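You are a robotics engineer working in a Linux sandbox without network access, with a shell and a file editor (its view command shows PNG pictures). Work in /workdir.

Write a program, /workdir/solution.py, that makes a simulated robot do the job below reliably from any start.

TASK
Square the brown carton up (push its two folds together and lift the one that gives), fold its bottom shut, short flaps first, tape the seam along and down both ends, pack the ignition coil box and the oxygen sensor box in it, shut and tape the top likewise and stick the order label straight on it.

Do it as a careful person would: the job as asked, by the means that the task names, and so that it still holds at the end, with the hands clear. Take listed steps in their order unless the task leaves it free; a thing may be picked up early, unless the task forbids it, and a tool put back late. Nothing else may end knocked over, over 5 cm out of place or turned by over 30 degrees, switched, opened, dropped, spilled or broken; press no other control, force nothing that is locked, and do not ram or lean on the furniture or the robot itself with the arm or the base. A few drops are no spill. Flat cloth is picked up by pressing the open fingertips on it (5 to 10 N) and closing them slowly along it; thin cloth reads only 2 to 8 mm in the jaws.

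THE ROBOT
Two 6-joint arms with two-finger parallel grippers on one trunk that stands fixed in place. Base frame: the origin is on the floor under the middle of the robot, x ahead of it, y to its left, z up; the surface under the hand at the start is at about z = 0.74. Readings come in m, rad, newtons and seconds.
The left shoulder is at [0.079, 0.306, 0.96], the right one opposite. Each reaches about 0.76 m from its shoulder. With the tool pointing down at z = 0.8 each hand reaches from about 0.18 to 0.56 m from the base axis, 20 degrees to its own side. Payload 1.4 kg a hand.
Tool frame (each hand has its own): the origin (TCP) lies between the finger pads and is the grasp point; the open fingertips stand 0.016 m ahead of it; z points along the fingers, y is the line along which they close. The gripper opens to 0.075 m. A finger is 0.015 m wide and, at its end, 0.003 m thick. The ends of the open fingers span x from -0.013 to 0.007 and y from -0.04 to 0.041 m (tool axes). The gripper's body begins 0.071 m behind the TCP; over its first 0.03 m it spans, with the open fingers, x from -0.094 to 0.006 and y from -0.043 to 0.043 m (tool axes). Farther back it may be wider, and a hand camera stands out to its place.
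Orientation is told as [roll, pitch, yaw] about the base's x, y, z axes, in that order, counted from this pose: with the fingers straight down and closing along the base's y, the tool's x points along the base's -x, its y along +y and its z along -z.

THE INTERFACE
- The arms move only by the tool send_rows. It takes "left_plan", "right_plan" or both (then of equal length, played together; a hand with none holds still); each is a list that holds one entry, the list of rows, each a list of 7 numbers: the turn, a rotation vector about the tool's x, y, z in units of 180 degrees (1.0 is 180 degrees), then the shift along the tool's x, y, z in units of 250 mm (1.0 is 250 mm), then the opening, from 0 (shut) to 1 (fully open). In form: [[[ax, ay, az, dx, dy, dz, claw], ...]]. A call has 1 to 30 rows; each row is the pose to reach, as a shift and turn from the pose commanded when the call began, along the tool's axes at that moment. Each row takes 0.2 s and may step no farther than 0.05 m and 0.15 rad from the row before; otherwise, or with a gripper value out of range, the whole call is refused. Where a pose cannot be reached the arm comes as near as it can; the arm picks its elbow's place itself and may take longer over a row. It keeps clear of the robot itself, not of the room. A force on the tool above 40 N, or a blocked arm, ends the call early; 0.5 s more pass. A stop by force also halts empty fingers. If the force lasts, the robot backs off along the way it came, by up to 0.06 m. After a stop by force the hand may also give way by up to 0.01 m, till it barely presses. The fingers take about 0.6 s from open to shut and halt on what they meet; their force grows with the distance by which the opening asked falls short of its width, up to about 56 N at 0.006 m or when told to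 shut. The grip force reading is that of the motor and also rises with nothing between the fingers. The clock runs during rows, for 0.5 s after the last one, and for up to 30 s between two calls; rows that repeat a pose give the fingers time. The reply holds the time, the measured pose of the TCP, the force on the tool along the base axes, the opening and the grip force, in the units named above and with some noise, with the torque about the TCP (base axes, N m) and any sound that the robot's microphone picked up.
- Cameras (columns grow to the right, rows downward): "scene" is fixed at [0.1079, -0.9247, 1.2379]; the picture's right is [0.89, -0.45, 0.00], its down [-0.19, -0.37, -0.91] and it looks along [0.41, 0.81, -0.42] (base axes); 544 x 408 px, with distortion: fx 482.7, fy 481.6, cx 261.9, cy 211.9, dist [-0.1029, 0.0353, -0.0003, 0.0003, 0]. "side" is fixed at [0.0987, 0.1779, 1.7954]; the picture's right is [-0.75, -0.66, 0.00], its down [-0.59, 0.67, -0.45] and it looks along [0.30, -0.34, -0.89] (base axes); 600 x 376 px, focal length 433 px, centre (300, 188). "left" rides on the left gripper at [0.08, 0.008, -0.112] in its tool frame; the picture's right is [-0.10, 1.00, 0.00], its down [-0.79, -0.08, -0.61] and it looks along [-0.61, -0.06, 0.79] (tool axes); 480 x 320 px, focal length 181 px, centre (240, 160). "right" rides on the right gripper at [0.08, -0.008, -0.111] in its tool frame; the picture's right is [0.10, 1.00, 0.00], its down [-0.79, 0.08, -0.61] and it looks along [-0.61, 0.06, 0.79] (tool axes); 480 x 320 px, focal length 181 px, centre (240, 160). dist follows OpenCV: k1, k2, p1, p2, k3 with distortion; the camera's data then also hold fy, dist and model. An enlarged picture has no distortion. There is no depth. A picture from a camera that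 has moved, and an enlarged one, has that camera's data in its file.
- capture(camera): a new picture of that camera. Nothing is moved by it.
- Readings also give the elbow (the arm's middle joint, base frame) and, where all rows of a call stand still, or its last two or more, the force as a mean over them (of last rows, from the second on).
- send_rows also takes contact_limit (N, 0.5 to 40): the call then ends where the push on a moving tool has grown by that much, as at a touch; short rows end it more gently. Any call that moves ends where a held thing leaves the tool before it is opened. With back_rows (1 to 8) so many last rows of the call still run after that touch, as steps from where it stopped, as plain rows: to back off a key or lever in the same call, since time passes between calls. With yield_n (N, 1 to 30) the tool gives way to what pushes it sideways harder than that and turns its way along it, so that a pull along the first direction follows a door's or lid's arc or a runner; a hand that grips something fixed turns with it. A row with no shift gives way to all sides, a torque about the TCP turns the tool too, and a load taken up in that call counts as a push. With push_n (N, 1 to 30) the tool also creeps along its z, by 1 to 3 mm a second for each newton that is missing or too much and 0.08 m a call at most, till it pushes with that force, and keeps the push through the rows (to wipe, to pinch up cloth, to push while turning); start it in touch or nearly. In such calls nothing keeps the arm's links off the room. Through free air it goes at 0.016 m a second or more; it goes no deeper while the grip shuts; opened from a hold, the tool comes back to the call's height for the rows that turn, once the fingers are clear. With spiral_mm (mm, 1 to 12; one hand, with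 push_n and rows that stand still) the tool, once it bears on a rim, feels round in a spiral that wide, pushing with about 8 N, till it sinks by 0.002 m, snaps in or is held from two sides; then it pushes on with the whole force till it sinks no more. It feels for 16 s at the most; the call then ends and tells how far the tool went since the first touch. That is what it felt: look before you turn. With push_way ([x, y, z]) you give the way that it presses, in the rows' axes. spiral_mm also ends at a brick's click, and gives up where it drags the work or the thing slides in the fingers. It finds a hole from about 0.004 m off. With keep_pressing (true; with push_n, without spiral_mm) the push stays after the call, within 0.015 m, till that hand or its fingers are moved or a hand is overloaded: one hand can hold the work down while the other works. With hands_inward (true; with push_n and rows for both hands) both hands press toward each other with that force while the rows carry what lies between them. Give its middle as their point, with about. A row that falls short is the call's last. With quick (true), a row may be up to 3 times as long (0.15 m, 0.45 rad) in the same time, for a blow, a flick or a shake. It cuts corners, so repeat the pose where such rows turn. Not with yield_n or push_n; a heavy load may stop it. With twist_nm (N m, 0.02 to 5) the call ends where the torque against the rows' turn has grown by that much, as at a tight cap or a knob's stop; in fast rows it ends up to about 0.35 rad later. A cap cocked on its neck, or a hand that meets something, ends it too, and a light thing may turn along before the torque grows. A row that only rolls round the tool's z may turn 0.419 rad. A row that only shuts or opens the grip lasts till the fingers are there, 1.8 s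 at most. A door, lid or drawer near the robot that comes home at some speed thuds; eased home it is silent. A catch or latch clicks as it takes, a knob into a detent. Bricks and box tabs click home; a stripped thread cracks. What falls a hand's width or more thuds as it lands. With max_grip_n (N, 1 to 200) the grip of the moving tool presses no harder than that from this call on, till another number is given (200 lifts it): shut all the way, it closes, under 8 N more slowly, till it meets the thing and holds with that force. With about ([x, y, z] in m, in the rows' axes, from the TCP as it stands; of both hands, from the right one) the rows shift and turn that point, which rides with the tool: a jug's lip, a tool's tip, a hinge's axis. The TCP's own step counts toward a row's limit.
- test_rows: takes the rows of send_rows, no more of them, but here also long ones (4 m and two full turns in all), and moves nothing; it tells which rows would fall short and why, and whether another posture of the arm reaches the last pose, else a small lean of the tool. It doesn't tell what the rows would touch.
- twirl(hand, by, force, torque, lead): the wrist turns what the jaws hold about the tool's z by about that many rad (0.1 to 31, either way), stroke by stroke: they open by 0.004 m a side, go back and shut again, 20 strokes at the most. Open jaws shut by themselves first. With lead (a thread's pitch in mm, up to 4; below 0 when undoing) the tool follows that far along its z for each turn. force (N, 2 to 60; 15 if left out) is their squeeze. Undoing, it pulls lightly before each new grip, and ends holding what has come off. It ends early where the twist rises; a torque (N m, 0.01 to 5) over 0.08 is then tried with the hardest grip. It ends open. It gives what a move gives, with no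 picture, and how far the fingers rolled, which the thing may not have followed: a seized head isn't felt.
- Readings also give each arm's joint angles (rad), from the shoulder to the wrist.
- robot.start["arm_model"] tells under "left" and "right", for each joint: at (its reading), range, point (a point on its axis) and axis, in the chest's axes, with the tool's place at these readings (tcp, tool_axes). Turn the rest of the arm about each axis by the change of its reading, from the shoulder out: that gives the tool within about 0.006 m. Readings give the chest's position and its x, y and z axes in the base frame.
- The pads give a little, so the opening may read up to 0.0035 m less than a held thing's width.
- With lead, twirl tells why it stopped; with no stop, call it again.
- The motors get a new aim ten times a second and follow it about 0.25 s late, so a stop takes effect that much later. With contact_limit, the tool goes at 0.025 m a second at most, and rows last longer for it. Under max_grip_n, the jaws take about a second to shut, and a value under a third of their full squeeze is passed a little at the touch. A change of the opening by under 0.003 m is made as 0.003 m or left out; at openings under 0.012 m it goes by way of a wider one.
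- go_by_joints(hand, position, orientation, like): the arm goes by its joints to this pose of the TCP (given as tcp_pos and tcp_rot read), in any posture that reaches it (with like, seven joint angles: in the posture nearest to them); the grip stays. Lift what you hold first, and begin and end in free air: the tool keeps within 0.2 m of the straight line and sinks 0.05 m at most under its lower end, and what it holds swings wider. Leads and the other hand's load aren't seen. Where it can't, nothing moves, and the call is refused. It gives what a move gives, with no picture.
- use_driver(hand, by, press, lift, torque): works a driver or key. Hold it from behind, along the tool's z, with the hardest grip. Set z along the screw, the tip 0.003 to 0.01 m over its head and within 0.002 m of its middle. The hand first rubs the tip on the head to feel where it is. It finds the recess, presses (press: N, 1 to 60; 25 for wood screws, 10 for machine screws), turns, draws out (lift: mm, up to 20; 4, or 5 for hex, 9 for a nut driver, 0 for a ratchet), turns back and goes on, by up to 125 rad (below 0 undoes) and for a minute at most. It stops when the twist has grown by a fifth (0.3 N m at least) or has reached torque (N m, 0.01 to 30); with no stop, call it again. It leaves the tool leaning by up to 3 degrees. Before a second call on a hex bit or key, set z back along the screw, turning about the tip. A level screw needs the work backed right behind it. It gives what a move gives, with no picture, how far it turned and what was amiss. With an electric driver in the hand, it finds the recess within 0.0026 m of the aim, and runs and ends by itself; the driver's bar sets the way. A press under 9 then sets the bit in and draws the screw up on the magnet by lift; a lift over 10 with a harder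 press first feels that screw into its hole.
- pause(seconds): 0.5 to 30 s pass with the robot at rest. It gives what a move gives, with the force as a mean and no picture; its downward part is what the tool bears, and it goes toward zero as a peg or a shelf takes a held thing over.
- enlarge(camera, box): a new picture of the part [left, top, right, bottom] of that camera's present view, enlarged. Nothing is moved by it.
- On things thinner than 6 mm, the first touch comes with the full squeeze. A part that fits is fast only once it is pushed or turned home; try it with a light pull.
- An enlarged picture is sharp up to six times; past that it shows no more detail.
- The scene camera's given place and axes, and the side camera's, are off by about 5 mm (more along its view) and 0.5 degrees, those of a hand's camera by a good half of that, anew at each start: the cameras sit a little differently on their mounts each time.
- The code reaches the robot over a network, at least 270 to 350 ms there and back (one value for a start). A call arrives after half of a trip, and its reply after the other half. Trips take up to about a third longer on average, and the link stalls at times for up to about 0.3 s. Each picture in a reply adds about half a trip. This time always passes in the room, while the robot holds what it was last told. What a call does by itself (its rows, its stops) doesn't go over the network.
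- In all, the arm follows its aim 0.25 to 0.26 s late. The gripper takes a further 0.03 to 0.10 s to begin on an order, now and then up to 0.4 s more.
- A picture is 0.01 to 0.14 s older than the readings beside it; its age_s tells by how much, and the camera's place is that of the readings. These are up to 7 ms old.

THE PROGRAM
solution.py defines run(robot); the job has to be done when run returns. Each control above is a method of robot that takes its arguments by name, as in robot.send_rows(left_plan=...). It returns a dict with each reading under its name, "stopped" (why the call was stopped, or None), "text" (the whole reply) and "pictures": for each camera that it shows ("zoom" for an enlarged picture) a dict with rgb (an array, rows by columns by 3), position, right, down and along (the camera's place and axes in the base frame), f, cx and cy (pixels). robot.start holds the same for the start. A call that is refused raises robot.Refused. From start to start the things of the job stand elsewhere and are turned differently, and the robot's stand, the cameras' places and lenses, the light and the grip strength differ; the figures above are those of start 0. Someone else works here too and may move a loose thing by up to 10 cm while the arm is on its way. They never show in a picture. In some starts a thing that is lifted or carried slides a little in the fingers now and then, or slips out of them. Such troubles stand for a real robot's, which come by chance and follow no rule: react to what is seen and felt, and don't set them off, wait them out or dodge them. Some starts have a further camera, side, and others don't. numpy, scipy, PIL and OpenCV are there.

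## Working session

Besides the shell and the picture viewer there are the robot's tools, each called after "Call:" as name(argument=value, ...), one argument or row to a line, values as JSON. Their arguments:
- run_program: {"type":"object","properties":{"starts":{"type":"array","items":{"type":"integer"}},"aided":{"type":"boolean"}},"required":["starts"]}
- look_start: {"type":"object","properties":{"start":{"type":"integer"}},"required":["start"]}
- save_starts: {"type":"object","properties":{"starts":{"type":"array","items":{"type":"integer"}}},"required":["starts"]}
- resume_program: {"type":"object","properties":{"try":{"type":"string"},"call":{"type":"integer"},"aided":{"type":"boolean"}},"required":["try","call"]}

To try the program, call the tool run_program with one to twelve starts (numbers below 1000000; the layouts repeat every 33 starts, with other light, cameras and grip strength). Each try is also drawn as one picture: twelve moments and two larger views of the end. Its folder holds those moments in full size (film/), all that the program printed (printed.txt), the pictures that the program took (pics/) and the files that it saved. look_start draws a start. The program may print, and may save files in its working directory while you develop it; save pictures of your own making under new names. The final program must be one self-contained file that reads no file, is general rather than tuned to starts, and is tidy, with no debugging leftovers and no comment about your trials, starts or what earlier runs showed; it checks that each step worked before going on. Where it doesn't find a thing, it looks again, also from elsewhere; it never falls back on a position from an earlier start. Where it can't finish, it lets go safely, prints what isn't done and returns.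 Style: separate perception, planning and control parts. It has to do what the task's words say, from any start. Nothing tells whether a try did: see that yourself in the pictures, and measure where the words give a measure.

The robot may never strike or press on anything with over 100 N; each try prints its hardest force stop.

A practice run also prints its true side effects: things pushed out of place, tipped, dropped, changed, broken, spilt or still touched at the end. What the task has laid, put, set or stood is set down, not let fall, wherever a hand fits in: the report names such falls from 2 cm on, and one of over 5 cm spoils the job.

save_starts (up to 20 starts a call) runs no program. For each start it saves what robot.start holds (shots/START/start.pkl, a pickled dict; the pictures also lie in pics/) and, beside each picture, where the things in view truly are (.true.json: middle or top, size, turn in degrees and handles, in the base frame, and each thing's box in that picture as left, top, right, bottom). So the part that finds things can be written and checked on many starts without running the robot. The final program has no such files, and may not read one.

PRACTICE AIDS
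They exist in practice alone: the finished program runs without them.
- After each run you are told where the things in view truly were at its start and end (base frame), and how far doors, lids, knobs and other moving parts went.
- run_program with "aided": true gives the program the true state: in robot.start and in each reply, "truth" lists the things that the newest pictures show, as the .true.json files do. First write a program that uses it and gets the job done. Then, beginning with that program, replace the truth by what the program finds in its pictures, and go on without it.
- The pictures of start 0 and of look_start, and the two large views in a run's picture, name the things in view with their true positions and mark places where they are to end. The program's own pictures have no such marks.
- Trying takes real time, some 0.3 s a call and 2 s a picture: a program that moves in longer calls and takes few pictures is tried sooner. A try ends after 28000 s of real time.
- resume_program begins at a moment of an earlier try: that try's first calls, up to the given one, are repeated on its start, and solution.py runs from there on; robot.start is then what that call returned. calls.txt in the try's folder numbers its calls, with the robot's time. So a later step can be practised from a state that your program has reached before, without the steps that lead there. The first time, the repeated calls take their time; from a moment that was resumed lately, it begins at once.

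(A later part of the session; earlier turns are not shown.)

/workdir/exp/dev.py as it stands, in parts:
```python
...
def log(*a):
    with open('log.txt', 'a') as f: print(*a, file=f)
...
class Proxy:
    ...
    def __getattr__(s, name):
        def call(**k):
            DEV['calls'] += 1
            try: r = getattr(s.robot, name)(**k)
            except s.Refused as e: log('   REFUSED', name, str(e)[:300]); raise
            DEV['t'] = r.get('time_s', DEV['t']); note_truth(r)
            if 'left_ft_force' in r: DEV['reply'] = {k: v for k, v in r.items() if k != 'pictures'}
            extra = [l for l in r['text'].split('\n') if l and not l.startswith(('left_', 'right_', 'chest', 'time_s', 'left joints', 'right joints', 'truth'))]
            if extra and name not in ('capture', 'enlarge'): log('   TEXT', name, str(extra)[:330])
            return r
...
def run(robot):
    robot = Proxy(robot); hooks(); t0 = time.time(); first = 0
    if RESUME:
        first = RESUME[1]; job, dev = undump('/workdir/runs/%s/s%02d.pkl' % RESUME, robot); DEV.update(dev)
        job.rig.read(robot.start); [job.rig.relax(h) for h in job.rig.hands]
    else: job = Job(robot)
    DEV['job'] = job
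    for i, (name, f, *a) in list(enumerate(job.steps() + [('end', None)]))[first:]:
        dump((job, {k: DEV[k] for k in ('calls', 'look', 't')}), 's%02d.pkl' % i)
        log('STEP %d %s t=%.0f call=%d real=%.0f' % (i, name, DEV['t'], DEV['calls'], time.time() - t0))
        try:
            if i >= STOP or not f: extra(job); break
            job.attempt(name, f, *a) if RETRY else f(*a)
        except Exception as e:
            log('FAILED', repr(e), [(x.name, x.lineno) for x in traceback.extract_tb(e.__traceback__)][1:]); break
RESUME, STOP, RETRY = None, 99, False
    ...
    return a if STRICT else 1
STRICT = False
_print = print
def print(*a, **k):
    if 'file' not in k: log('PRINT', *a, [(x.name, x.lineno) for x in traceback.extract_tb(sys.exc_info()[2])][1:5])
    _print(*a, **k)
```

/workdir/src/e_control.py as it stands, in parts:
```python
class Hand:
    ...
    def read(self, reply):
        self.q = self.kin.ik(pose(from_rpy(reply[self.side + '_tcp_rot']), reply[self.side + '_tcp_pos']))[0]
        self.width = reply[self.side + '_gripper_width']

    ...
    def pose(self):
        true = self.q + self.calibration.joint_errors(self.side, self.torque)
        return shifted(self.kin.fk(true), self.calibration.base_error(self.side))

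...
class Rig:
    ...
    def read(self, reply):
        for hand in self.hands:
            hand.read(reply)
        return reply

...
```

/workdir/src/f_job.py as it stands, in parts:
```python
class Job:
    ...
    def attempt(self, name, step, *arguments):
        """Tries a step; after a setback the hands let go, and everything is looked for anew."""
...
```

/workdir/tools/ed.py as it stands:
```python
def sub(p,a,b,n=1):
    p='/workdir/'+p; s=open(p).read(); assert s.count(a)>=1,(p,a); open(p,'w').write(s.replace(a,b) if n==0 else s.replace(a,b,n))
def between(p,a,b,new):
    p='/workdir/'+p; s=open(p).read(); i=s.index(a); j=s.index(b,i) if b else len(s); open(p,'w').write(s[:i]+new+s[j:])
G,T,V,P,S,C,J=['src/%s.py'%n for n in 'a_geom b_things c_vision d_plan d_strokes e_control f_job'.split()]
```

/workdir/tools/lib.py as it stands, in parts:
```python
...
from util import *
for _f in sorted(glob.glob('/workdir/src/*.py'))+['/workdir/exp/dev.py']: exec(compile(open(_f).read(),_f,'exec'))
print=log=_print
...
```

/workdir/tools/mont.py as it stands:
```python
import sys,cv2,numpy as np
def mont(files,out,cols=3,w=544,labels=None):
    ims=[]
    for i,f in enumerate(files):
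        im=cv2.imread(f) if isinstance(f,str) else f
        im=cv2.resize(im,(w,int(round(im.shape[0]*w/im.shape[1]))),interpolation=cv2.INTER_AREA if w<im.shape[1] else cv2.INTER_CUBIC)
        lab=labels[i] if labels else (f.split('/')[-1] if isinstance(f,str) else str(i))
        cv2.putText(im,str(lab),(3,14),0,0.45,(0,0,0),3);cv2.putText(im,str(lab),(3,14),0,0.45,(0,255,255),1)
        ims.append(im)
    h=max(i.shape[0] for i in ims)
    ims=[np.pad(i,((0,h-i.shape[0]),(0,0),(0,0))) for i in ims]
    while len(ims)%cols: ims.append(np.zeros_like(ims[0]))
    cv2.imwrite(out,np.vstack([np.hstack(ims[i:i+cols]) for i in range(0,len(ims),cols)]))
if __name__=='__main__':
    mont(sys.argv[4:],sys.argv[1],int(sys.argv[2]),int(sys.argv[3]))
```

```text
truly, at the end (base frame, m): brown carton middle [0.457, -0.133, 0.895], turned -124.0 degrees; ignition coil box middle [0.471, -0.107, 0.92], turned 46.0 degrees; order label middle [0.519, 0.074, 0.74], turned -30.0 degrees; brown carton right wall middle [0.397, -0.223, 0.819], turned to 88.9 degrees (shut 90.0, open 0.0); brown carton right top flap middle [0.327, -0.175, 0.819], turned to 0.9 degrees (shut 90.0, open 0.0); brown carton front top flap middle [0.384, -0.084, 0.894], turned to 1.6 degrees (shut 90.0, open 0.0); brown carton right bottom flap middle [0.457, -0.217, 0.818], turned to 89.9 degrees (shut 90.0, open 0.0); brown carton front bottom flap middle [0.499, -0.161, 0.857], turned to 90.2 degrees (shut 90.0, open 0.0); brown carton left top flap middle [0.445, 0.001, 0.818], turned to 1.2 degrees (shut 90.0, open 0.0); brown carton back bottom flap middle [0.498, -0.163, 0.78], turned to 90.2 degrees (shut 90.0, open 0.0); brown carton left bottom flap middle [0.534, -0.103, 0.819], turned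 to 89.9 degrees (shut 90.0, open 0.0); brown carton left wall middle [0.516, -0.045, 0.818], turned to 88.9 degrees (shut 90.0, open 0.0); brown carton back wall middle [0.456, -0.135, 0.742], turned to 91.1 degrees (shut 90.0, open 0.0); brown carton back top flap middle [0.382, -0.086, 0.742], turned to 1.0 degrees (shut 90.0, open 0.0); label feeder middle [0.622, 0.086, 0.777], turned -92.0 degrees
truly, parts that move: brown carton left wall turns from 90 (shut) to 0 (open) degrees: 2 at the start, 2 to 135 on the way, 88.9 at the end; brown carton left bottom flap turns from 90 (shut) to 0 (open) degrees: 0 at the start, 0 to 135.6 on the way, 89.9 at the end; brown carton left top flap turns from 90 (shut) to 0 (open) degrees: 0 at the start, 0 to 6.6 on the way, 1.2 at the end; brown carton front bottom flap turns from 90 (shut) to 0 (open) degrees: 0 at the start, 0 to 90.3 on the way, 90.2 at the end; brown carton front top flap turns from 90 (shut) to 0 (open) degrees: 0 at the start, -0.9 to 9.7 on the way, 1.6 at the end; brown carton back wall turns from 90 (shut) to 0 (open) degrees: 178 at the start, 45 to 178 on the way, 91.1 at the end; brown carton back bottom flap turns from 90 (shut) to 0 (open) degrees: 0 at the start, -11.2 to 90.3 on the way, 90.2 at the end; brown carton back top flap turns from 90 (shut) to 0 (open) degrees: 0 at the start, -3.1 to 1.5 on the way, 1 at the end
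 hand): the held thing left the tool; the commanded pose is now the measured one
Trying to pack the second box: stopped in row 4 (left hand): the held thing left the tool; the commanded pose is now the measured one
Trying to pack the second box: an arm fell short of its aim
Trying to pack the second box: the oxygen sensor box is not to be seen
Trying to pack the second box: the oxygen sensor box is not to be seen
Trying to fold the right top flap: the flap is not in the jaws
Trying to fold the right top flap: the flap is not in the jaws
Trying to fold the right top flap: a pose is out of the left hand's reach
Trying to fold the right top flap: a pose is out of the left hand's reach
Trying to fold the right top flap: a pose is out of the left hand's reach
Trying to fold the left top flap: a pose is out of the left hand's reach
Trying to fold the left top flap: a pose is out of the left hand's reach
Trying to fold the left top flap: a pose is out of the left hand's reach
Trying to fold the left top flap: a pose is out of the left hand's reach
Trying to fold the left top flap: a pose is out of the left hand's reach
Trying to fold the front top flap: a pose is out of the left hand's reach
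Trying to fold the front top flap: a pose is out of the left hand's reach
Trying to fold the front top flap: a pose is out of the left hand's reach
Trying to fold the front top flap: a pose is out of the left hand's reach
Trying to fold the front top flap: a pose is out of the left hand's reach
Trying to fold the back top flap: a pose is out of the left hand's reach
Trying to fold the back top flap: a pose is out of the left hand's reach
Trying to fold the back top flap: a pose is out of the left hand's reach
Trying to fold the back top flap: a pose is out of the left hand's reach
Trying to fold the back top flap: a pose is out of the left hand's reach
Trying to tape the top: a pose is out of the left hand's reach
Trying to tape the top: a pose is out of the left hand's reach
Trying to tape the top: a pose is out of the left hand's reach
Trying to tape the top: a pose is out of the left hand's reach
Trying to tape the top: a pose is out of the left hand's reach
Trying to stick the label on: the order label is not to be seen
Trying to stick the label on: the order label is not to be seen
Trying to stick the label on: the order label is not to be seen
Trying to stick the label on: the order label is not to be seen
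Trying to stick the label on: the order label is not to be seen

start 29: the program ran to its end; ended at 5379 s after 2658 calls; force stops 1, the hardest at 40 N; side effects: wj sensor box on the floor; wj sensor box was dropped, not set down; picture: runs/062_start29/film.png
truly, at the start (base frame, m): brown carton middle [0.502, -0.283, 0.742], turned -89.0 degrees; ignition coil box middle [0.361, -0.031, 0.762], turned 23.0 degrees; brown carton inside top [0.458, -0.284, 0.818], turned -89.0 degrees; oxygen sensor box middle [0.598, -0.014, 0.76], turned -169.0 degrees; order label middle [0.459, 0.135, 0.815], turned -99.0 degrees; brown carton left bottom flap middle [0.417, -0.254, 0.748], turned to 0.0 degrees (shut 90.0, open 0.0); brown carton front bottom flap middle [0.414, -0.284, 0.742], turned to 0.0 degrees (shut 90.0, open 0.0); brown carton back bottom flap middle [0.416, -0.434, 0.751], turned to 0.0 degrees (shut 90.0, open 0.0); brown carton left wall middle [0.502, -0.253, 0.748], turned to 2.0 degrees (shut 90.0, open 0.0); brown carton right bottom flap middle [0.42, -0.464, 0.744], turned to -0.0 degrees (shut 90.0, open 0.0); label feeder middle [0.491, 0.13, 0.777], turned -99.0 degrees; brown carton back wall middle [0.504, -0.433, 0.751], turned to 178.0 degrees (shut 90.0, open 0.0); brown carton right wall middle [0.505, -0.463, 0.744], turned to 2.0 degrees (shut 90.0, open 0.0); brown carton left top flap middle [0.587, -0.252, 0.748], turned to 0.0 degrees (shut 90.0, open 0.0); brown carton front top flap middle [0.591, -0.282, 0.742], turned to 0.0 degrees (shut 90.0, open 0.0); brown carton back top flap middle [0.593, -0.432, 0.751], turned to 0.0 degrees (shut 90.0, open 0.0)
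truly, at the end (base frame, m): ignition coil box middle [0.371, 0.035, 0.767], turned -24.0 degrees; brown carton inside top [0.392, -0.1, 0.818], turned -84.0 degrees; order label middle [0.459, 0.135, 0.815], turned -99.0 degrees; brown carton back bottom flap middle [0.363, -0.253, 0.751], turned to 0.0 degrees (shut 90.0, open 0.0); brown carton right bottom flap middle [0.37, -0.283, 0.744], turned to -0.0 degrees (shut 90.0, open 0.0); brown carton back wall middle [0.451, -0.245, 0.751], turned to 178.0 degrees (shut 90.0, open 0.0); brown carton right wall middle [0.454, -0.275, 0.744], turned to 2.0 degrees (shut 90.0, open 0.0); brown carton front bottom flap middle [0.348, -0.104, 0.742], turned to 0.0 degrees (shut 90.0, open 0.0); brown carton back top flap middle [0.54, -0.236, 0.751], turned to 0.0 degrees (shut 90.0, open 0.0); brown carton right top flap middle [0.539, -0.267, 0.744], turned to -0.0 degrees (shut 90.0, open 0.0); brown carton left bottom flap middle [0.349, -0.074, 0.748], turned to 0.3 degrees (shut 90.0, open 0.0); label feeder middle [0.491, 0.13, 0.777], turned -99.0 degrees; brown carton left wall middle [0.434, -0.066, 0.748], turned to 2.0 degrees (shut 90.0, open 0.0); brown carton front top flap middle [0.525, -0.087, 0.742], turned to 0.0 degrees (shut 90.0, open 0.0); brown carton left top flap middle [0.518, -0.057, 0.748], turned to 0.0 degrees (shut 90.0, open 0.0)
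truly, parts that move: brown carton left bottom flap turns from 90 (shut) to 0 (open) degrees: 0 at the start, 0 to 0.3 on the way, 0.3 at the end; brown carton front bottom flap turns from 90 (shut) to 0 (open) degrees: 0 at the start, 0 to 0.2 on the way, 0 at the end; brown carton back bottom flap turns from 90 (shut) to 0 (open) degrees: 0 at the start, 0 to 0 on the way, 0 at the end; brown carton left wall turns from 90 (shut) to 0 (open) degrees: 2 at the start, 2 to 2 on the way, 2 at the end; brown carton right bottom flap turns from 90 (shut) to 0 (open) degrees: -0 at the start, -0 to -0 on the way, -0 at the end; brown carton back wall turns from 90 (shut) to 0 (open) degrees: 178 at the start, 178 to 178 on the way, 178 at the end; brown carton right wall turns from 90 (shut) to 0 (open) degrees: 2 at the start, 2 to 2 on the way, 2 at the end; brown carton left top flap turns from 90 (shut) to 0 (open) degrees: 0 at the start, 0 to 0 on the way, 0 at the end
asured one
Trying to pack the first box: the carton is not to be seen
Trying to pack the second box: the carton is not to be seen
Trying to pack the second box: the carton is not to be seen
Trying to pack the second box: the carton is not to be seen
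Trying to pack the second box: the carton is not to be seen
Trying to pack the second box: the carton is not to be seen
Trying to fold the right top flap: a pose is out of the left hand's reach
Trying to fold the right top flap: a pose is out of the left hand's reach
Trying to fold the right top flap: a pose is out of the left hand's reach
Trying to fold the right top flap: a pose is out of the left hand's reach
Trying to fold the right top flap: a pose is out of the left hand's reach
Trying to fold the left top flap: a pose is out of the left hand's reach
Trying to fold the left top flap: a pose is out of the left hand's reach
Trying to fold the left top flap: a pose is out of the left hand's reach
Trying to fold the left top flap: a pose is out of the left hand's reach
Trying to fold the left top flap: a pose is out of the left hand's reach
Trying to fold the front top flap: a pose is out of the left hand's reach
Trying to fold the front top flap: a pose is out of the left hand's reach
Trying to fold the front top flap: a pose is out of the left hand's reach
Trying to fold the front top flap: a pose is out of the left hand's reach
Trying to fold the front top flap: a pose is out of the left hand's reach
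Trying to fold the back top flap: a pose is out of the left hand's reach
Trying to fold the back top flap: a pose is out of the left hand's reach
Trying to fold the back top flap: a pose is out of the left hand's reach
Trying to fold the back top flap: a pose is out of the left hand's reach
Trying to fold the back top flap: a pose is out of the left hand's reach
Trying to tape the top: a pose is out of the left hand's reach
Trying to tape the top: a pose is out of the left hand's reach
Trying to tape the top: a pose is out of the left hand's reach
Trying to tape the top: a pose is out of the left hand's reach
Trying to tape the top: a pose is out of the left hand's reach
Trying to stick the label on: a pose is out of the left hand's reach
Trying to stick the label on: a pose is out of the left hand's reach
Trying to stick the label on: a pose is out of the left hand's reach
Trying to stick the label on: a pose is out of the left hand's reach
Trying to stick the label on: a pose is out of the left hand's reach
```

```bash
cd /workdir && python3 - <<'E'
exec(open('tools/ed.py').read())
sub('exp/dev.py',"            job.attempt(name, f, *a) if RETRY else f(*a)\n","            if not RETRY: f(*a)\n            elif not job.attempt(name, f, *a): log('GAVE UP'); break\n")
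sub('exp/dev.py',"    _print(*a, **k)\n","    else: _print(*a, **k)\n")
E
cat > tools/first.sh <<'E'
#!/bin/bash
# first.sh RUN [n]: per start, the first n setbacks with their step
for d in /workdir/runs/$1_start*; do echo "== $(basename $d) $(grep '^STEP' $d/log.txt | tail -1) $(grep -c '^PRINT' $d/log.txt) setbacks $(grep '^GAVE\|^FAILED' $d/log.txt)"
awk '/^STEP/{s=$2} /^PRINT/{print "  s" s " L" NR ": " $0}' $d/log.txt | sed 's/PRINT Trying to [^:]*: //; s/; the commanded pose.*one//; s/(the readings[^)]*)//; s/[(),'"'"']//g' | head -${2:-3} | cut -c1-170; done
E
chmod +x tools/first.sh; tools/first.sh 062 4; du -sh runs
```

```text
== 062_start1 STEP 22 end t=4385 call=2560 real=6339 82 setbacks 
  s4 L54: the carton is not to be seen [square_up 1627 see 1443]
  s4 L77: the carton is not to be seen [square_up 1627 see 1443]
  s5 L102: a pose is out of the right hands reach [stand_up 1638 travel 1431 travel 1394 play 1950]
  s5 L137: a pose is out of the right hands reach [stand_up 1635 square_up 1623 go 1426 move 1379]
== 062_start10 STEP 22 end t=1134 call=412 real=2349 0 setbacks 
== 062_start17 STEP 22 end t=6902 call=1666 real=14236 41 setbacks 
  s12 L154: the carton is not to be seen [flip 1795 see 1443]
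  s13 L206: the carton is not to be seen [pack 1815 confirm 1449 see 1443]
  s13 L244: the carton is not to be seen [pack 1815 confirm 1449 see 1443]
  s13 L283: the carton is not to be seen [pack 1815 confirm 1449 see 1443]
== 062_start2 STEP 22 end t=2200 call=865 real=4223 16 setbacks 
  s1 L18: the tape gun lay where no hand could grip it [park_gun 1562 carry 1536]
  s13 L203: stopped in row 3 right hand: the held thing left the tool [pack 1820 go 1426 move 1379 play 1950]
  s13 L238: stopped in row 27 right hand: the force on the tool passed its limit at 44 N  [pack 1817 go 1426 move 1379 play 1950]
  s13 L289: stopped in row 27 right hand: the force on the tool passed its limit at 43 N  [pack 1817 go 1426 move 1379 play 1950]
== 062_start24 STEP 22 end t=4645 call=1535 real=9072 42 setbacks 
  s2 L31: the ignition coil box is not in the jaws [make_room 1588 carry 1539 take 1515]
  s2 L59: the oxygen sensor box lay where no hand could grip it [make_room 1588 carry 1536]
  s13 L213: a pose is out of the left hands reach [pack 1811 carry 1540 put 1526 travel 1431]
  s13 L250: a pose is out of the left hands reach [pack 1811 carry 1540 put 1526 travel 1431]
== 062_start29 STEP 22 end t=5379 call=2658 real=8900 87 setbacks 
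  s2 L33: an arm fell short of its aim [make_room 1588 carry 1540 put 1526 travel 1431]
  s2 L60: the oxygen sensor box is not to be seen [make_room 1588 carry 1539 take 1510 confirm 1449]
  s2 L87: the oxygen sensor box is not to be seen [make_room 1588 carry 1539 take 1510 confirm 1449]
  s2 L114: the oxygen sensor box is not to be seen [make_room 1588 carry 1539 take 1510 confirm 1449]
== 062_start3 STEP 22 end t=9126 call=2524 real=17370 77 setbacks 
  s5 L49: an arm fell short of its aim [stand_up 1643 go 1426 move 1379 play 1950]
  s6 L75: the flap is not in the jaws [fold_short 1666 lead_carton 1705 take_flap 1690 grip_board 1652]
  s6 L98: the flap is not in the jaws [fold_short 1666 lead_carton 1705 take_flap 1690 grip_board 1652]
  s6 L124: the flap is not in the jaws [fold_short 1666 lead_carton 1705 take_flap 1690 grip_board 1652]
== 062_start4 STEP 22 end t=5093 call=1713 real=9190 67 setbacks 
  s5 L49: an arm fell short of its aim [stand_up 1643 go 1426 move 1379 play 1950]
  s6 L79: the flap is not in the jaws [fold_short 1666 lead_carton 1705 take_flap 1690 grip_board 1652]
  s6 L107: the flap is not in the jaws [fold_short 1666 lead_carton 1705 take_flap 1690 grip_board 1652]
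  s6 L135: the flap is not in the jaws [fold_short 1666 lead_carton 1705 take_flap 1690 grip_board 1652]
== 062_start7 STEP 22 end t=898 call=428 real=1683 45 setbacks 
  s13 L170: an arm fell short of its aim [pack 1813 take 1509 travel 1431 travel 1394]
  s13 L179: an arm fell short of its aim [pack 1813 take 1509 travel 1431 travel 1394]
  s13 L188: an arm fell short of its aim [pack 1813 take 1509 travel 1431 travel 1394]
  s13 L197: an arm fell short of its aim [pack 1813 take 1509 travel 1431 travel 1394]
== 062_start8 STEP 22 end t=1505 call=621 real=2846 8 setbacks 
  s2 L48: the oxygen sensor box is not to be seen [make_room 1588 carry 1541 confirm 1449 see 1443]
  s4 L75: stopped in row 19 right hand: the force on the tool passed its limit at 40 N  [square_up 1617 move 1379 play 1950 play 1364]
  s14 L354: the oxygen sensor box is not to be seen [pack 1811 carry 1539 take 1510 confirm 1449]
  s14 L393: the oxygen sensor box is not to be seen [pack 1811 carry 1539 take 1510 confirm 1449]
11G	runs
```

```bash
cd /workdir && python3 - <<'E'
exec(open('tools/ed.py').read())
sub('exp/dev.py',"            DEV['calls'] += 1\n","            DEV['calls'] += 1\n            if time.time() - BEGUN > LIMIT: raise RuntimeError('real time limit')\n")
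sub('exp/dev.py',"STRICT = False\n","STRICT, BEGUN, LIMIT = False, time.time(), 2900\n")
E
cat > tools/lg.sh <<'E'
#!/bin/bash
# lg.sh RUN_startS from to [width]
sed -n "$2,$3p" /workdir/runs/$1/log.txt | sed 's/; the commanded pose is now the measured one//; s/^ *//; s/ | .*x\([0-9]*\)$/ |x\1/' | cut -c1-${4:-170}
E
chmod +x tools/lg.sh
sed -n 42,64p runs/062_start1/log.txt | cut -c1-200; echo; tools/lg.sh 062_start3 40 56 260; echo; tools/lg.sh 062_start4 42 50 260; echo; tools/lg.sh 062_start7 164 180 280
```

```text
STEP 4 square the carton up t=95 call=49 real=185
    . 100 c50 square_up:1613 |l [436 -5 824] e[-1 -1 -8] F[0 -1 -0] w0.0 C[443 -126 742] -92 t0 lw=2
    . 103 c51 square_up:1614 |r [422 -401 834] e[-1 0 -1] F[-2 1 -0] w8.2 C[443 -126 742] -92 t0 lw=2
  m13 ok carton [428 -203] [-1.7 3.1 0.0 0.0 0.0 -0.0] E[-13 -1 1] 0 t0 lw=2 | le71/71 ri47/47 si123/123 x3
    . 109 c55 square_up:1617 |l [432 -25 743] e[-1 -5 2] F[-2 7 2] w0.0 |r [423 -390 745] e[0 -2 1] F[-1 -8 4] w7.5 C[443 -133 742] -92 t0 lw=2
    . 120 c57 square_up:1621 |l [437 -11 742] e[6 14 -2] F[-1 5 2] w0.0 |r [429 -227 890] e[0 -21 3] F[2 -8 11] w8.2 C[445 -126 743] -93 t1 lw=93
    . 122 c58 square_up:1622 |l [438 116 875] e[2 1 1] F[-2 -0 -1] w0.0 C[445 -126 742] -93 t0 lw=98
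    . 132 c60 square_up:1623 |r [427 -223 930] e[-1 1 -3] F[-1 -0 -2] w8.2 C[443 25 742] -89 t0 lw=43
    . 135 c61 watch:1438 |l [351 75 1099] e[-0 1 4] F[1 -0 0] w75.1 C[443 25 742] -89 t0 lw=43
    . 138 c62 watch:1438 |r [300 -296 1059] e[-1 1 1] F[1 0 1] w75.1 C[443 25 742] -89 t0 lw=43
  m14 NO carton [428 -203] [-1.7 82.0 0.0 0.0 0.0 -0.0] E[-11 -26 3] -3 t0 lw=43 | le10/48 ri12/75 si44/98 x19
  m15 NO carton [439 -91] [0.0 82.0 0.0 0.0 0.0 -0.0] E[-4 -20 3] -1 t0 lw=43 | le11/64 ri30/68 si49/87 x2
PRINT Trying to square the carton up: the carton is not to be seen [('square_up', 1627), ('see', 1443)]
    . 144 c66 look_round:1462 |l [307 177 1088] e[-3 2 -1] F[1 -2 1] w75.1 C[443 25 742] -89 t0 lw=43
    . 147 c67 look_round:1462 |r [321 -427 1049] e[1 -1 -1] F[-1 1 0] w75.1 C[443 25 742] -89 t0 lw=43
    . 151 c72 look_round:1462 |l [361 -14 1058] e[2 -3 2] F[-2 2 -1] w75.1 C[443 25 742] -89 t0 lw=43
    . 153 c73 look_round:1462 |r [371 -415 1065] e[-1 1 1] F[-2 2 -1] w75.1 C[443 25 742] -89 t0 lw=43
  m16 NO carton [428 -203] [-1.7 82.0 0.0 0.0 0.0 -0.0] E[-11 -26 3] -3 t0 lw=43 | sc23/95 ri5/36 le7/68 si30/118 sc9/63 ri5/50 le2/68 si29/112 x1
  m17 ok carton [431 -56] [0.8 44.6 0.0 0.0 0.0 -0.0] E[-13 -4 1] -0 t0 lw=43 | sc88/88 ri36/36 le72/76 si127/127 sc45/45 ri56/56 le60/60 si120/120 x5
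  m18 ok coil [445 155] [0.8] E[-11 -3] -0 t0 | sc8/8 ri1/6 le26/26 si32/32 sc34/34 ri6/18 le2/2 si32/32 x3 > sc8/8 le26/26 si32/32 sc34/34 le2/2 si32/32 x2
  m19 ok sensor [677 -16] [3.3] E[-12 -4] 0 t0 | sc19/19 ri5/12 le6/14 si22/22 sc19/19 ri6/13 le11/18 si22/22 x1 > sc19/19 si22/22 sc19/19 ri6/13 le11/18 si22/22 x1
  m20 ok label [668 132] [6.8] E[-14 -4] -0 t0 | sc40/60 ri20/30 le25/33 si32/55 sc40/60 ri22/31 le25/42 si32/55 x4
  m21 ok gun [463 -611] [27.5] | sc31/33 ri60/64 le16/17 si56/58 sc21/23 ri34/35 le23/25 si56/58 x2

. 115 c48 watch:1438 |r [332 -288 1021] e[-1 0 -3] F[2 1 1] w75.0 C[428 -105 742] -88 t0 lw=84
m12 ok carton [423 -181] [1.6 84.4 0.0 0.0 0.0 -0.0] E[-7 -1 -0] -0 t0 lw=84 |x8
STEP 5 stand it on end t=115 call=51 real=209
. 121 c52 stand_up:1638 |r [301 -125 1038] e[2 0 1] F[-1 1 1] w75.0 C[428 -105 742] -88 t0 lw=84
. 124 c53 stand_up:1639 |r [339 -124 891] e[-1 0 0] F[-1 -1 -1] w75.0 C[428 -105 742] -88 t0 lw=84
. 125 c54 stand_up:1640 |r [336 -125 900] e[-3 -0 -4] F[-0 -1 1] w19.3 C[426 -104 744] -88 t1 lw=84
. 127 c55 grip_board:1650 |r [337 -125 905] e[-1 -1 1] F[0 -0 1] w2.7 C[425 -101 743] -89 t2 lw=83 bb=-11 ft=2
TEXT send_rows ['right hand out of reach, approached as far as the arm can: row 13 (row 13: the arm would meet the other arm; short by 0.004 m and 0.035 rad)']
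. 132 c57 stand_up:1643 |r [365 -107 998] e[-0 0 0] F[-1 -0 1] w2.5 C[281 -75 850] -88 t61 lw=79 ft=2
PRINT Trying to stand it on end: an arm fell short of its aim [('stand_up', 1643), ('go', 1426), ('move', 1379), ('play', 1950)]
. 133 c58 let_go:1476 |r [364 -105 999] e[-1 1 0] F[-0 -0 -1] w2.5 C[281 -75 850] -88 t61 lw=79 ft=2
. 135 c59 let_go:1477 |r [364 -106 999] e[-1 1 0] F[0 0 -0] w22.7 C[285 -75 852] -88 t63 lw=79 ft=2
TEXT send_rows ['right hand out of reach, approached as far as the arm can: row 4 (row 4: the arm would meet the other arm; short by 0.01 m and 0.0 rad)']
. 137 c61 let_go:1478 |r [355 -106 1017] e[0 -0 -0] F[-1 -0 1] w22.7 C[285 -75 852] -88 t63 lw=79 ft=2
. 141 c62 look_round:1462 |l [313 171 1055] e[-1 -3 0] F[2 -1 1] w75.0 C[285 -75 852] -88 t63 lw=79 ft=2
. 146 c63 look_round:1462 |r [318 -425 1048] e[-2 2 -2] F[1 -0 -1] w75.0 C[374 -71 866] -89 t90 lw=78
. 151 c68 look_round:1462 |l [360 -9 1057] e[1 2 1] F[2 -1 1] w75.0 C[374 -71 866] -89 t90 lw=78

STEP 5 stand it on end t=115 call=51 real=209
. 120 c52 stand_up:1638 |r [300 -121 1034] e[-0 1 -3] F[0 1 0] w75.0 C[433 -96 742] -87 t0 lw=84
. 123 c53 stand_up:1639 |r [342 -120 894] e[0 0 4] F[-0 -0 -0] w75.0 C[433 -96 742] -87 t0 lw=84
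. 125 c54 stand_up:1640 |r [337 -123 903] e[-2 -2 -0] F[1 -1 1] w18.9 C[429 -96 745] -87 t2 lw=84
. 127 c55 grip_board:1650 |r [338 -123 908] e[-2 -2 4] F[-0 1 1] w2.7 C[428 -95 744] -88 t2 lw=83 bb=-10 ft=2
TEXT send_rows ['right hand out of reach, approached as far as the arm can: row 14 (row 14: the arm would meet the other arm; short by 0.01 m and 0.087 rad)']
. 132 c57 stand_up:1643 |r [366 -102 1002] e[-0 0 0] F[-0 0 -2] w2.7 C[280 -73 852] -87 t62 lw=80
PRINT Trying to stand it on end: an arm fell short of its aim [('stand_up', 1643), ('go', 1426), ('move', 1379), ('play', 1950)]
. 133 c58 let_go:1476 |r [365 -101 1002] e[-1 1 -0] F[1 2 -0] w2.7 C[279 -73 852] -87 t62 lw=80

. 562 c215 pinch:1783 |l [381 -31 940] e[-3 -1 0] F[2 -1 0] w0.0 |r [461 -398 938] e[-1 2 -2] F[-1 2 -1] w0.0 C[496 -203 792] -77 t90 lw=89
m33 ok carton [413 -218] [12.9 90.0 3.3 -0.5 0.9 1.9] E[-8 3 0] -0 t90 lw=89 |x5
STEP 13 pack the first box t=562 call=218 real=1154
. 567 c219 watch:1438 |l [359 251 1027] e[-1 -3 1] F[1 -1 -0] w74.2 C[496 -203 792] -77 t90
TEXT send_rows ['right hand out of reach, approached as far as the arm can: row 23 (row 23: the arm would meet the other arm; short by 0.03 m and 0.105 rad)']
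. 574 c221 take:1509 |r [397 113 870] e[1 0 1] F[-1 -2 -0] w75.0 C[496 -203 792] -77 t90 lw=89
PRINT Trying to pack the first box: an arm fell short of its aim [('pack', 1813), ('take', 1509), ('travel', 1431), ('travel', 1394)]
. 575 c222 let_go:1476 |r [396 109 866] e[-1 -3 -4] F[3 4 1] w75.0 C[496 -203 792] -77 t90 lw=89
. 577 c223 let_go:1477 |r [396 109 865] e[-1 -3 -5] F[1 1 -1] w75.0 C[496 -203 792] -77 t90 lw=89
. 580 c224 let_go:1478 |r [389 110 942] e[-1 -2 -3] F[3 5 1] w75.0 C[496 -203 792] -77 t90 lw=89
TEXT send_rows ['left hand out of reach, approached as far as the arm can: row 8 (row 8: the arm would meet the other arm; short by 0.02 m and 0.07 rad)']
. 584 c226 look_round:1462 |l [307 229 1140] e[-0 0 0] F[-2 1 -1] w74.2 C[496 -203 792] -77 t90 lw=89
. 587 c227 watch:1438 |l [363 256 1028] e[2 2 1] F[0 0 1] w74.2 C[496 -203 792] -77 t90 lw=89
TEXT send_rows ['right hand out of reach, approached as far as the arm can: row 8 (row 8: the arm would meet the other arm; short by 0.024 m and 0.035 rad)']
. 591 c229 take:1509 |r [379 103 859] e[1 0 0] F[1 0 0] w75.0 C[496 -203 792] -77 t90 lw=89
PRINT Trying to pack the first box: an arm fell short of its aim [('pack', 1813), ('take', 1509), ('travel', 1431), ('travel', 1394)]
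. 592 c230 let_go:1476 |r [377 100 855] e[-2 -3 -5] F[1 5 1] w75.0 C[496 -203 792] -77 t90 lw=89
```

```bash
cd /workdir && for d in runs/062_start*; do echo "== $d"; grep -m3 'square_up:162[123]' $d/log.txt | sed 's/^ *. //; s/square_up://' | cut -c1-170; done; sed -n 65,76p runs/062_start1/log.txt | grep square | cut -c1-170
```

```text
== runs/062_start1
120 c57 1621 |l [437 -11 742] e[6 14 -2] F[-1 5 2] w0.0 |r [429 -227 890] e[0 -21 3] F[2 -8 11] w8.2 C[445 -126 743] -93 t1 lw=93
122 c58 1622 |l [438 116 875] e[2 1 1] F[-2 -0 -1] w0.0 C[445 -126 742] -93 t0 lw=98
132 c60 1623 |r [427 -223 930] e[-1 1 -3] F[-1 -0 -2] w8.2 C[443 25 742] -89 t0 lw=43
== runs/062_start10
133 c59 1621 |l [408 -17 742] e[2 12 -3] F[1 5 2] w0.0 |r [415 -223 891] e[2 -16 2] F[-0 -6 10] w8.1 C[421 -137 744] -90 t1 lw=100 lt=5
135 c60 1622 |l [404 113 875] e[-1 1 -0] F[-0 -0 -0] w0.0 C[420 -136 742] -90 t0 lw=103
144 c62 1623 |r [413 -224 934] e[0 1 0] F[0 1 -0] w8.1 C[436 -108 742] -87 t0 lw=85
== runs/062_start17
129 c56 1621 |l [440 -19 741] e[1 14 -2] F[1 4 2] w0.0 |r [447 -233 893] e[-2 -23 4] F[-0 -8 12] w8.3 C[452 -130 743] -90 t1 lw=92 lt=4
131 c57 1622 |l [438 107 874] e[-2 0 1] F[2 -1 -0] w0.0 C[453 -130 742] -90 t0 lw=98
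141 c59 1623 |r [446 -226 933] e[-2 2 -1] F[0 -0 -1] w8.0 C[469 -116 742] -88 t0 lw=84
== runs/062_start2
177 c82 1621 |l [439 -23 743] e[4 14 -3] F[2 4 3] w0.0 |r [424 -223 888] e[-3 -13 0] F[1 -5 10] w8.3 C[441 -152 744] -95 t1 lw=104 lt=4
180 c83 1622 |l [447 103 875] e[3 -0 -1] F[-0 -0 -2] w0.0 C[441 -154 742] -95 t0 lw=106
190 c85 1623 |r [423 -228 931] e[-2 -0 -2] F[2 1 -0] w8.0 C[450 -126 742] -94 t0 lw=86
== runs/062_start24
232 c115 1621 |l [419 -20 741] e[0 11 -1] F[-0 4 3] w0.0 |r [453 -237 890] e[13 -26 4] F[0 -6 11] w8.2 C[438 -129 743] -84 t1 lw=90 lt=6
235 c116 1622 |l [410 109 874] e[-0 -0 2] F[1 0 0] w0.0 C[438 -129 742] -84 t0 lw=96
244 c118 1623 |r [439 -230 932] e[-2 -0 1] F[-2 0 -1] w8.0 C[440 -119 742] -85 t0 lw=84
== runs/062_start29
429 c251 1621 |l [406 -58 750] e[-12 5 -14] F[1 -2 -0] w0.0 |r [426 -208 859] e[-3 -16 -30] F[2 -0 0] w7.6 lw=2
432 c252 1622 |l [411 77 890] e[-4 0 -4] F[-1 -0 -1] w0.0 lw=2
441 c254 1623 |r [432 -212 933] e[3 -0 -2] F[1 1 -1] w7.6 lw=2
== runs/062_start3
97 c43 1621 |l [419 -6 739] e[3 13 -3] F[1 5 4] w0.0 |r [424 -218 892] e[1 -22 4] F[0 -7 13] w8.4 C[425 -117 743] -89 t1 lw=94 lt=2
100 c44 1622 |l [411 120 873] e[0 -0 0] F[2 -1 -2] w0.0 C[425 -117 742] -89 t0 lw=98
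109 c46 1623 |r [423 -215 931] e[-1 -0 -3] F[-1 0 -1] w8.0 C[428 -105 742] -88 t0 lw=84
== runs/062_start4
97 c43 1621 |l [417 -3 740] e[2 11 -3] F[0 6 3] w0.0 |r [422 -214 893] e[-0 -22 4] F[-0 -7 12] w8.1 C[424 -111 743] -90 t1 lw=93 lt=2
99 c44 1622 |l [415 126 874] e[2 1 0] F[1 -0 -2] w0.0 C[424 -111 742] -90 t0 lw=99
108 c46 1623 |r [419 -210 932] e[-2 1 -3] F[-1 1 -1] w8.1 C[433 -96 742] -87 t0 lw=84
== runs/062_start7
149 c71 1621 |l [423 -27 744] e[3 11 -0] F[1 5 4] w0.0 |r [423 -237 890] e[1 -19 3] F[-0 -8 12] w8.3 C[430 -142 743] -92 t1 lw=96 lt=3
151 c72 1622 |l [420 103 875] e[-1 0 1] F[0 -0 -1] w0.0 C[430 -142 742] -92 t0 lw=100
161 c74 1623 |r [422 -236 932] e[0 0 0] F[-2 1 -2] w8.0 C[438 -125 742] -90 t0 lw=85
== runs/062_start8
215 c113 1621 |l [416 -31 739] e[3 9 -2] F[-0 4 3] w0.0 |r [426 -228 886] e[-1 -14 1] F[1 -4 9] w8.2 C[425 -158 744] -90 t1 lw=104 lt=6
218 c114 1622 |l [410 100 868] e[-1 1 -3] F[0 0 -1] w0.0 C[425 -159 742] -90 t0 lw=107
227 c116 1623 |r [427 -232 931] e[0 1 -0] F[0 0 0] w7.9 C[441 -124 742] -88 t0 lw=85
    . 166 c78 square_up:1613 |l [426 143 829] e[-2 2 -2] F[-1 0 1] w25.5 C[443 25 742] -89 t0 lw=43
    . 169 c79 square_up:1614 |r [433 -207 945] e[-1 2 0] F[-2 0 -0] w39.1 C[443 25 742] -89 t0 lw=43
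    . 176 c83 square_up:1617 |l [436 99 772] e[6 -31 30] F[-0 3 8] w0.0 |r [434 -197 834] e[-3 -3 -10] F[-0 -4 3] w8.2 lw=37
    . 181 c84 square_up:1621 |l [446 137 780] e[10 37 8] F[0 10 8] w0.0 |r [444 -146 838] e[12 -89 -37] F[-1 -16 8] w8.8 lw=39
    . 183 c85 square_up:1622 |l [434 239 901] e[-1 -0 -1] F[-0 0 -2] w0.0 lw=46
    . 193 c87 square_up:1623 |r [431 -78 919] e[-0 -2 -3] F[-0 -0 -2] w7.8 lw=24
```

```bash
cd /workdir && grep -m2 'TAPE' runs/062_start*/log.txt | sed 's/runs.062_//;s/.log.txt//'; grep -m2 INSIDE runs/062_start{2,8,10}/log.txt; tools/lg.sh 062_start17 113 142 190
```

```text
start10:  TAPE 38 40 42 48 47 46 44 42 40 40 38 40 42 44 48 60 18 -0
start10:  TAPE 45 49 49 45 40 39 37 36 35 34 35 36 38 40 43 48 47 44
start17:  TAPE 49 47 46 1 0 2 2 4 -3 -4 1 1 2 nan nan nan nan nan
start2:  TAPE 35 36 41 51 47 46 45 42 41 40 39 39 41 43 48 61 0 -0
start2:  TAPE 43 41 40 45 39 37 36 35 34 34 35 37 40 42 46 57 57 11
start24:  TAPE 42 40 41 52 45 44 42 39 38 36 35 35 36 39 43 -0 0 -1
start7:  TAPE 54 nan 58 46 43 41 39 36 33 30 27 28 29 30 35 62 60 60
start8:  TAPE 47 50 54 1 0 0 1 1 41 -0 -1 41 44 44 47 -1 0 0
start8:  TAPE 44 43 44 46 40 39 37 35 34 35 37 39 35 38 43 57 3 nan
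runs/062_start8/log.txt:  INSIDE ignition coil box 0.98
runs/062_start10/log.txt:  INSIDE ignition coil box 1.06
runs/062_start10/log.txt:  INSIDE oxygen sensor box 1.15
. 402 c152 take:1512 |r [449 -645 754] e[-2 -0 0] F[-0 0 2] w75.0 C[386 -166 866] -39 t90 lw=89 fb=41 rb=88 bb=46 lb=87
. 404 c153 take:1513 |r [449 -647 754] e[-2 -2 -0] F[1 -1 4] w21.9 C[386 -166 866] -39 t90 lw=89 fb=41 rb=88 bb=46 lb=87
. 406 c154 take:1518 |r [449 -644 779] e[-2 1 -5] F[1 -2 -6] w21.9 C[386 -166 866] -39 t90 lw=89 fb=41 rb=88 bb=46 lb=87
. 415 c156 tape:1742 |r [599 -221 1085] e[-0 2 0] F[-0 0 -5] w21.9 C[386 -166 866] -39 t90 lw=89 fb=41 rb=88 bb=46 lb=87
m27 ok carton [428 -107] [51.5 88.6 40.5 89.4 46.0 85.8] E[-7 -0 -1] 1 t90 lw=89 fb=41 rb=88 bb=46 lb=87 |x2
. 423 c160 tape:1745 |l [374 -72 923] e[-7 -2 3] F[-1 1 20] w30.4 C[385 -167 866] -39 t90 lw=89 fb=90 rb=90 bb=90 lb=90
TEXT send_rows ['heard: rip']
. 435 c162 tape:1748 |r [494 -154 1118] e[32 -39 -5] F[6 -4 -1] w21.9 C[374 -156 873] -39 t88 lw=89 fb=90 rb=90 bb=90 lb=90 ft=-4 bt=5
TEXT send_rows ['heard: rip']
. 444 c164 tape:1750 |l [454 -59 897] e[-9 4 -21] F[1 -4 17] w0.0 C[364 -34 866] -46 t90 lw=88 fb=52 rb=134 bb=90 lb=92 bt=3
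TEXT send_rows ['heard: snap']
. 456 c166 tape:1752 |r [233 63 1056] e[4 -7 16] F[-2 -2 0] w21.9 C[365 -32 866] -46 t90 lw=88 fb=52 rb=135 bb=91 lb=94 ft=-3 bt=4
. 457 c167 tape:1753 |l [453 -57 895] e[-10 7 -23] F[1 -3 16] w0.0 C[366 -32 866] -46 t90 lw=88 fb=52 rb=134 bb=91 lb=96 ft=-3 bt=5
. 462 c168 tape:1754 |r [318 -17 1047] e[25 -35 -3] F[-1 -1 -5] w21.9 C[366 -32 866] -46 t90 lw=89 fb=52 rb=134 bb=91 lb=96 ft=-3 bt=5
. 464 c169 tape:1755 |l [452 -57 895] e[-11 7 -23] F[1 -2 16] w0.0 C[366 -32 866] -46 t90 lw=89 fb=52 rb=134 bb=91 lb=96 ft=-3 bt=5
. 471 c170 tape:1756 |r [389 -58 1198] e[1 -1 -2] F[-1 1 -4] w21.9 C[366 -32 866] -46 t90 lw=89 fb=52 rb=133 bb=91 lb=96 ft=-3 bt=5
. 476 c171 tape:1757 |l [389 33 979] e[2 -1 3] F[2 -1 1] w0.0 C[372 -54 866] -45 t90 lw=90 fb=47 rb=87 bb=53 lb=87
. 485 c173 put:1526 |r [448 -646 788] e[-3 -1 4] F[-1 2 -4] w21.9 C[372 -54 866] -45 t90 lw=90 fb=47 rb=87 bb=53 lb=87
. 487 c174 put:1527 |r [448 -646 754] e[-3 -1 1] F[-2 2 1] w21.9 C[372 -54 866] -45 t90 lw=90 fb=47 rb=87 bb=53 lb=87
. 490 c175 release:1521 |r [448 -646 754] e[-3 -2 2] F[1 -0 -0] w74.7 C[372 -54 866] -45 t90 lw=90 fb=47 rb=87 bb=53 lb=87
. 492 c176 put:1530 |r [446 -645 822] e[-5 0 -12] F[0 1 -1] w74.7 C[372 -54 866] -45 t90 lw=90 fb=47 rb=87 bb=53 lb=87
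. 495 c177 watch:1438 |l [354 74 1099] e[-1 -1 0] F[1 0 -1] w75.0 C[372 -54 866] -45 t90 lw=90 fb=47 rb=87 bb=53 lb=87
. 502 c178 check_tape:1764 |r [529 -342 905] e[-1 -0 -7] F[2 -1 -1] w74.7 C[372 -54 866] -45 t90 lw=90 fb=47 rb=87 bb=53 lb=87
m28 NO carton [428 -107] [51.5 90.0 90.0 90.0 90.0 90.0] E[-17 -44 -1] 7 t90 lw=90 fb=47 rb=87 bb=53 lb=87 |x0
m29 ok carton [419 1] [44.7 89.9 46.5 88.0 53.7 84.6] E[-8 1 -1] -0 t90 lw=90 fb=47 rb=87 bb=53 lb=87 |x5
TAPE 49 47 46 1 0 2 2 4 -3 -4 1 1 2 nan nan nan nan nan
STEP 11 turn the carton t=502 call=181 real=1061
. 514 c182 turn_carton:1772 |l [359 140 980] e[1 -1 4] F[1 0 1] w0.0 C[372 -54 866] -45 t90 lw=90 fb=47 rb=87 bb=53 lb=87
. 518 c183 turn_carton:1772 |r [476 -140 972] e[-3 -2 -4] F[3 1 0] w0.0 C[372 -54 866] -45 t90 lw=90 fb=47 rb=87 bb=53 lb=87
m30 ok carton [420 1] [44.8 89.9 46.5 88.0 53.7 84.6] E[-7 1 -1] -0 t90 lw=90 fb=47 rb=87 bb=53 lb=87 |x5
```

```bash
cd /workdir && for s in 10 2 24 7 8; do echo "== $s"; awk '/^STEP 10/,/^STEP 11/' runs/062_start$s/log.txt | grep 'tape:17\(45\|48\|50\|52\|54\|56\)\|heard' | sed 's/^ *. [0-9]* c[0-9]* tape://; s/ *TEXT send_rows//; s/lw=.*//; s/ w21.9//' | awk '/heard/{h=$0;next}{print $0 h; h=""}'; done; python3 tools/mont.py view/a.png 1 1500 runs/062_start17/m026.jpg runs/062_start17/m027.jpg
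```

```text
== 10
1745 |l [365 -70 921] e[-5 -0 1] F[-1 0 20] w29.9 C[376 -162 866] -38 t90 
1748 |r [453 -118 1118] e[2 -4 -5] F[2 -1 1] w21.7 C[376 -162 866] -38 t90  ['heard: rip, rip']
1750 |l [451 -62 921] e[-1 -0 3] F[0 1 19] w0.0 C[376 -162 866] -38 t90 
1752 |r [218 68 1043] e[1 -2 3] F[0 0 -2] w21.7 C[376 -162 866] -38 t90  ['heard: rip']
1754 |r [315 -20 1087] e[33 -39 37] F[-1 -0 1] w21.7 C[377 -163 866] -38 t90  ['heard: rip, snap']
1756 |r [378 -57 1203] e[0 -1 3] F[-2 -0 -7] w21.7 C[377 -163 866] -38 t90  ['heard: snap']
== 2
1745 |l [361 -73 922] e[-9 -1 2] F[-1 2 21] w30.6 C[375 -170 866] -38 t90 
1748 |r [451 -120 1118] e[0 -3 -5] F[3 -1 1] w21.8 C[374 -171 866] -38 t90  ['heard: rip, rip']
1750 |l [449 -67 922] e[-3 -2 4] F[-1 0 19] w0.0 C[374 -171 866] -38 t90  ['heard: rip']
1752 |r [218 68 1044] e[1 0 4] F[1 -0 -4] w21.8 C[374 -171 866] -38 t90  ['heard: rip']
1754 |r [314 -21 1088] e[32 -37 38] F[-0 1 1] w21.8 C[374 -171 866] -38 t90  ['heard: rip, snap']
1756 |r [378 -59 1205] e[0 -1 5] F[-1 -1 -8] w21.8 C[374 -171 866] -38 t90  ['heard: snap']
== 24
1745 |l [364 -68 920] e[-7 -1 0] F[-1 2 22] w29.8 C[373 -162 866] -39 t90 
1748 |r [450 -117 1116] e[-2 -5 -7] F[2 -1 1] C[373 -162 866] -39 t90  ['heard: rip, rip']
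1750 |l [449 -60 920] e[-4 1 2] F[0 1 20] w0.0 C[372 -163 866] -39 t90 
1752 |r [220 72 1046] e[1 -2 6] F[0 -0 -3] C[372 -163 866] -39 t90  ['heard: rip']
1754 |r [317 -18 1085] e[32 -39 35] F[-1 -1 -0] C[372 -163 866] -39 t90  ['heard: snap']
1756 |r [377 -57 1205] e[-2 -4 6] F[-1 -0 -6] C[372 -163 866] -39 t90  ['heard: rip, snap']
== 7
1745 |l [364 -71 920] e[-6 -0 0] F[0 0 21] w31.4 C[377 -165 866] -38 t90 
1748 |r [451 -120 1118] e[1 -5 -5] F[1 -1 1] w21.8 C[377 -165 866] -38 t90  ['heard: rip, rip']
1750 |l [452 -66 921] e[0 -3 3] F[0 -0 20] w0.0 C[377 -165 866] -38 t90 
1752 |r [218 63 1039] e[2 -5 -1] F[0 0 -2] w21.8 C[377 -165 866] -38 t90  ['heard: rip']
1754 |r [280 15 1057] e[-1 -2 7] F[-6 4 -4] w22.1 C[377 -165 866] -38 t90  ['heard: rip, rip, snap']
1756 |r [377 -59 1200] e[0 -2 0] F[-2 -0 -7] w21.8 C[378 -165 866] -38 t90 
== 8
1745 |l [362 -71 923] e[-5 1 3] F[-1 1 20] w30.7 C[366 -169 866] -39 t90 
1748 |r [446 -123 1119] e[-1 -6 -4] F[2 -1 0] w21.8 C[366 -169 866] -39 t90  ['heard: rip, rip', 'stops so far: 1, the hardest at 40 N']
1750 |l [446 -67 923] e[-2 -2 5] F[-2 1 21] w0.0 C[365 -170 866] -39 t90 
1752 |r [216 65 1045] e[2 -3 5] F[0 -0 -2] w21.8 C[365 -170 866] -39 t90  ['heard: snap', 'stops so far: 1, the hardest at 40 N']
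1754 |r [312 -24 1086] e[33 -40 36] F[0 -0 1] w21.8 C[365 -170 866] -39 t90  ['heard: rip, snap', 'stops so far: 1, the hardest at 40 N']
1756 |r [372 -62 1202] e[-2 -3 2] F[-2 -1 -6] w21.8 C[365 -170 866] -39 t90  ['heard: rip, snap', 'stops so far: 1, the hardest at 40 N']
```

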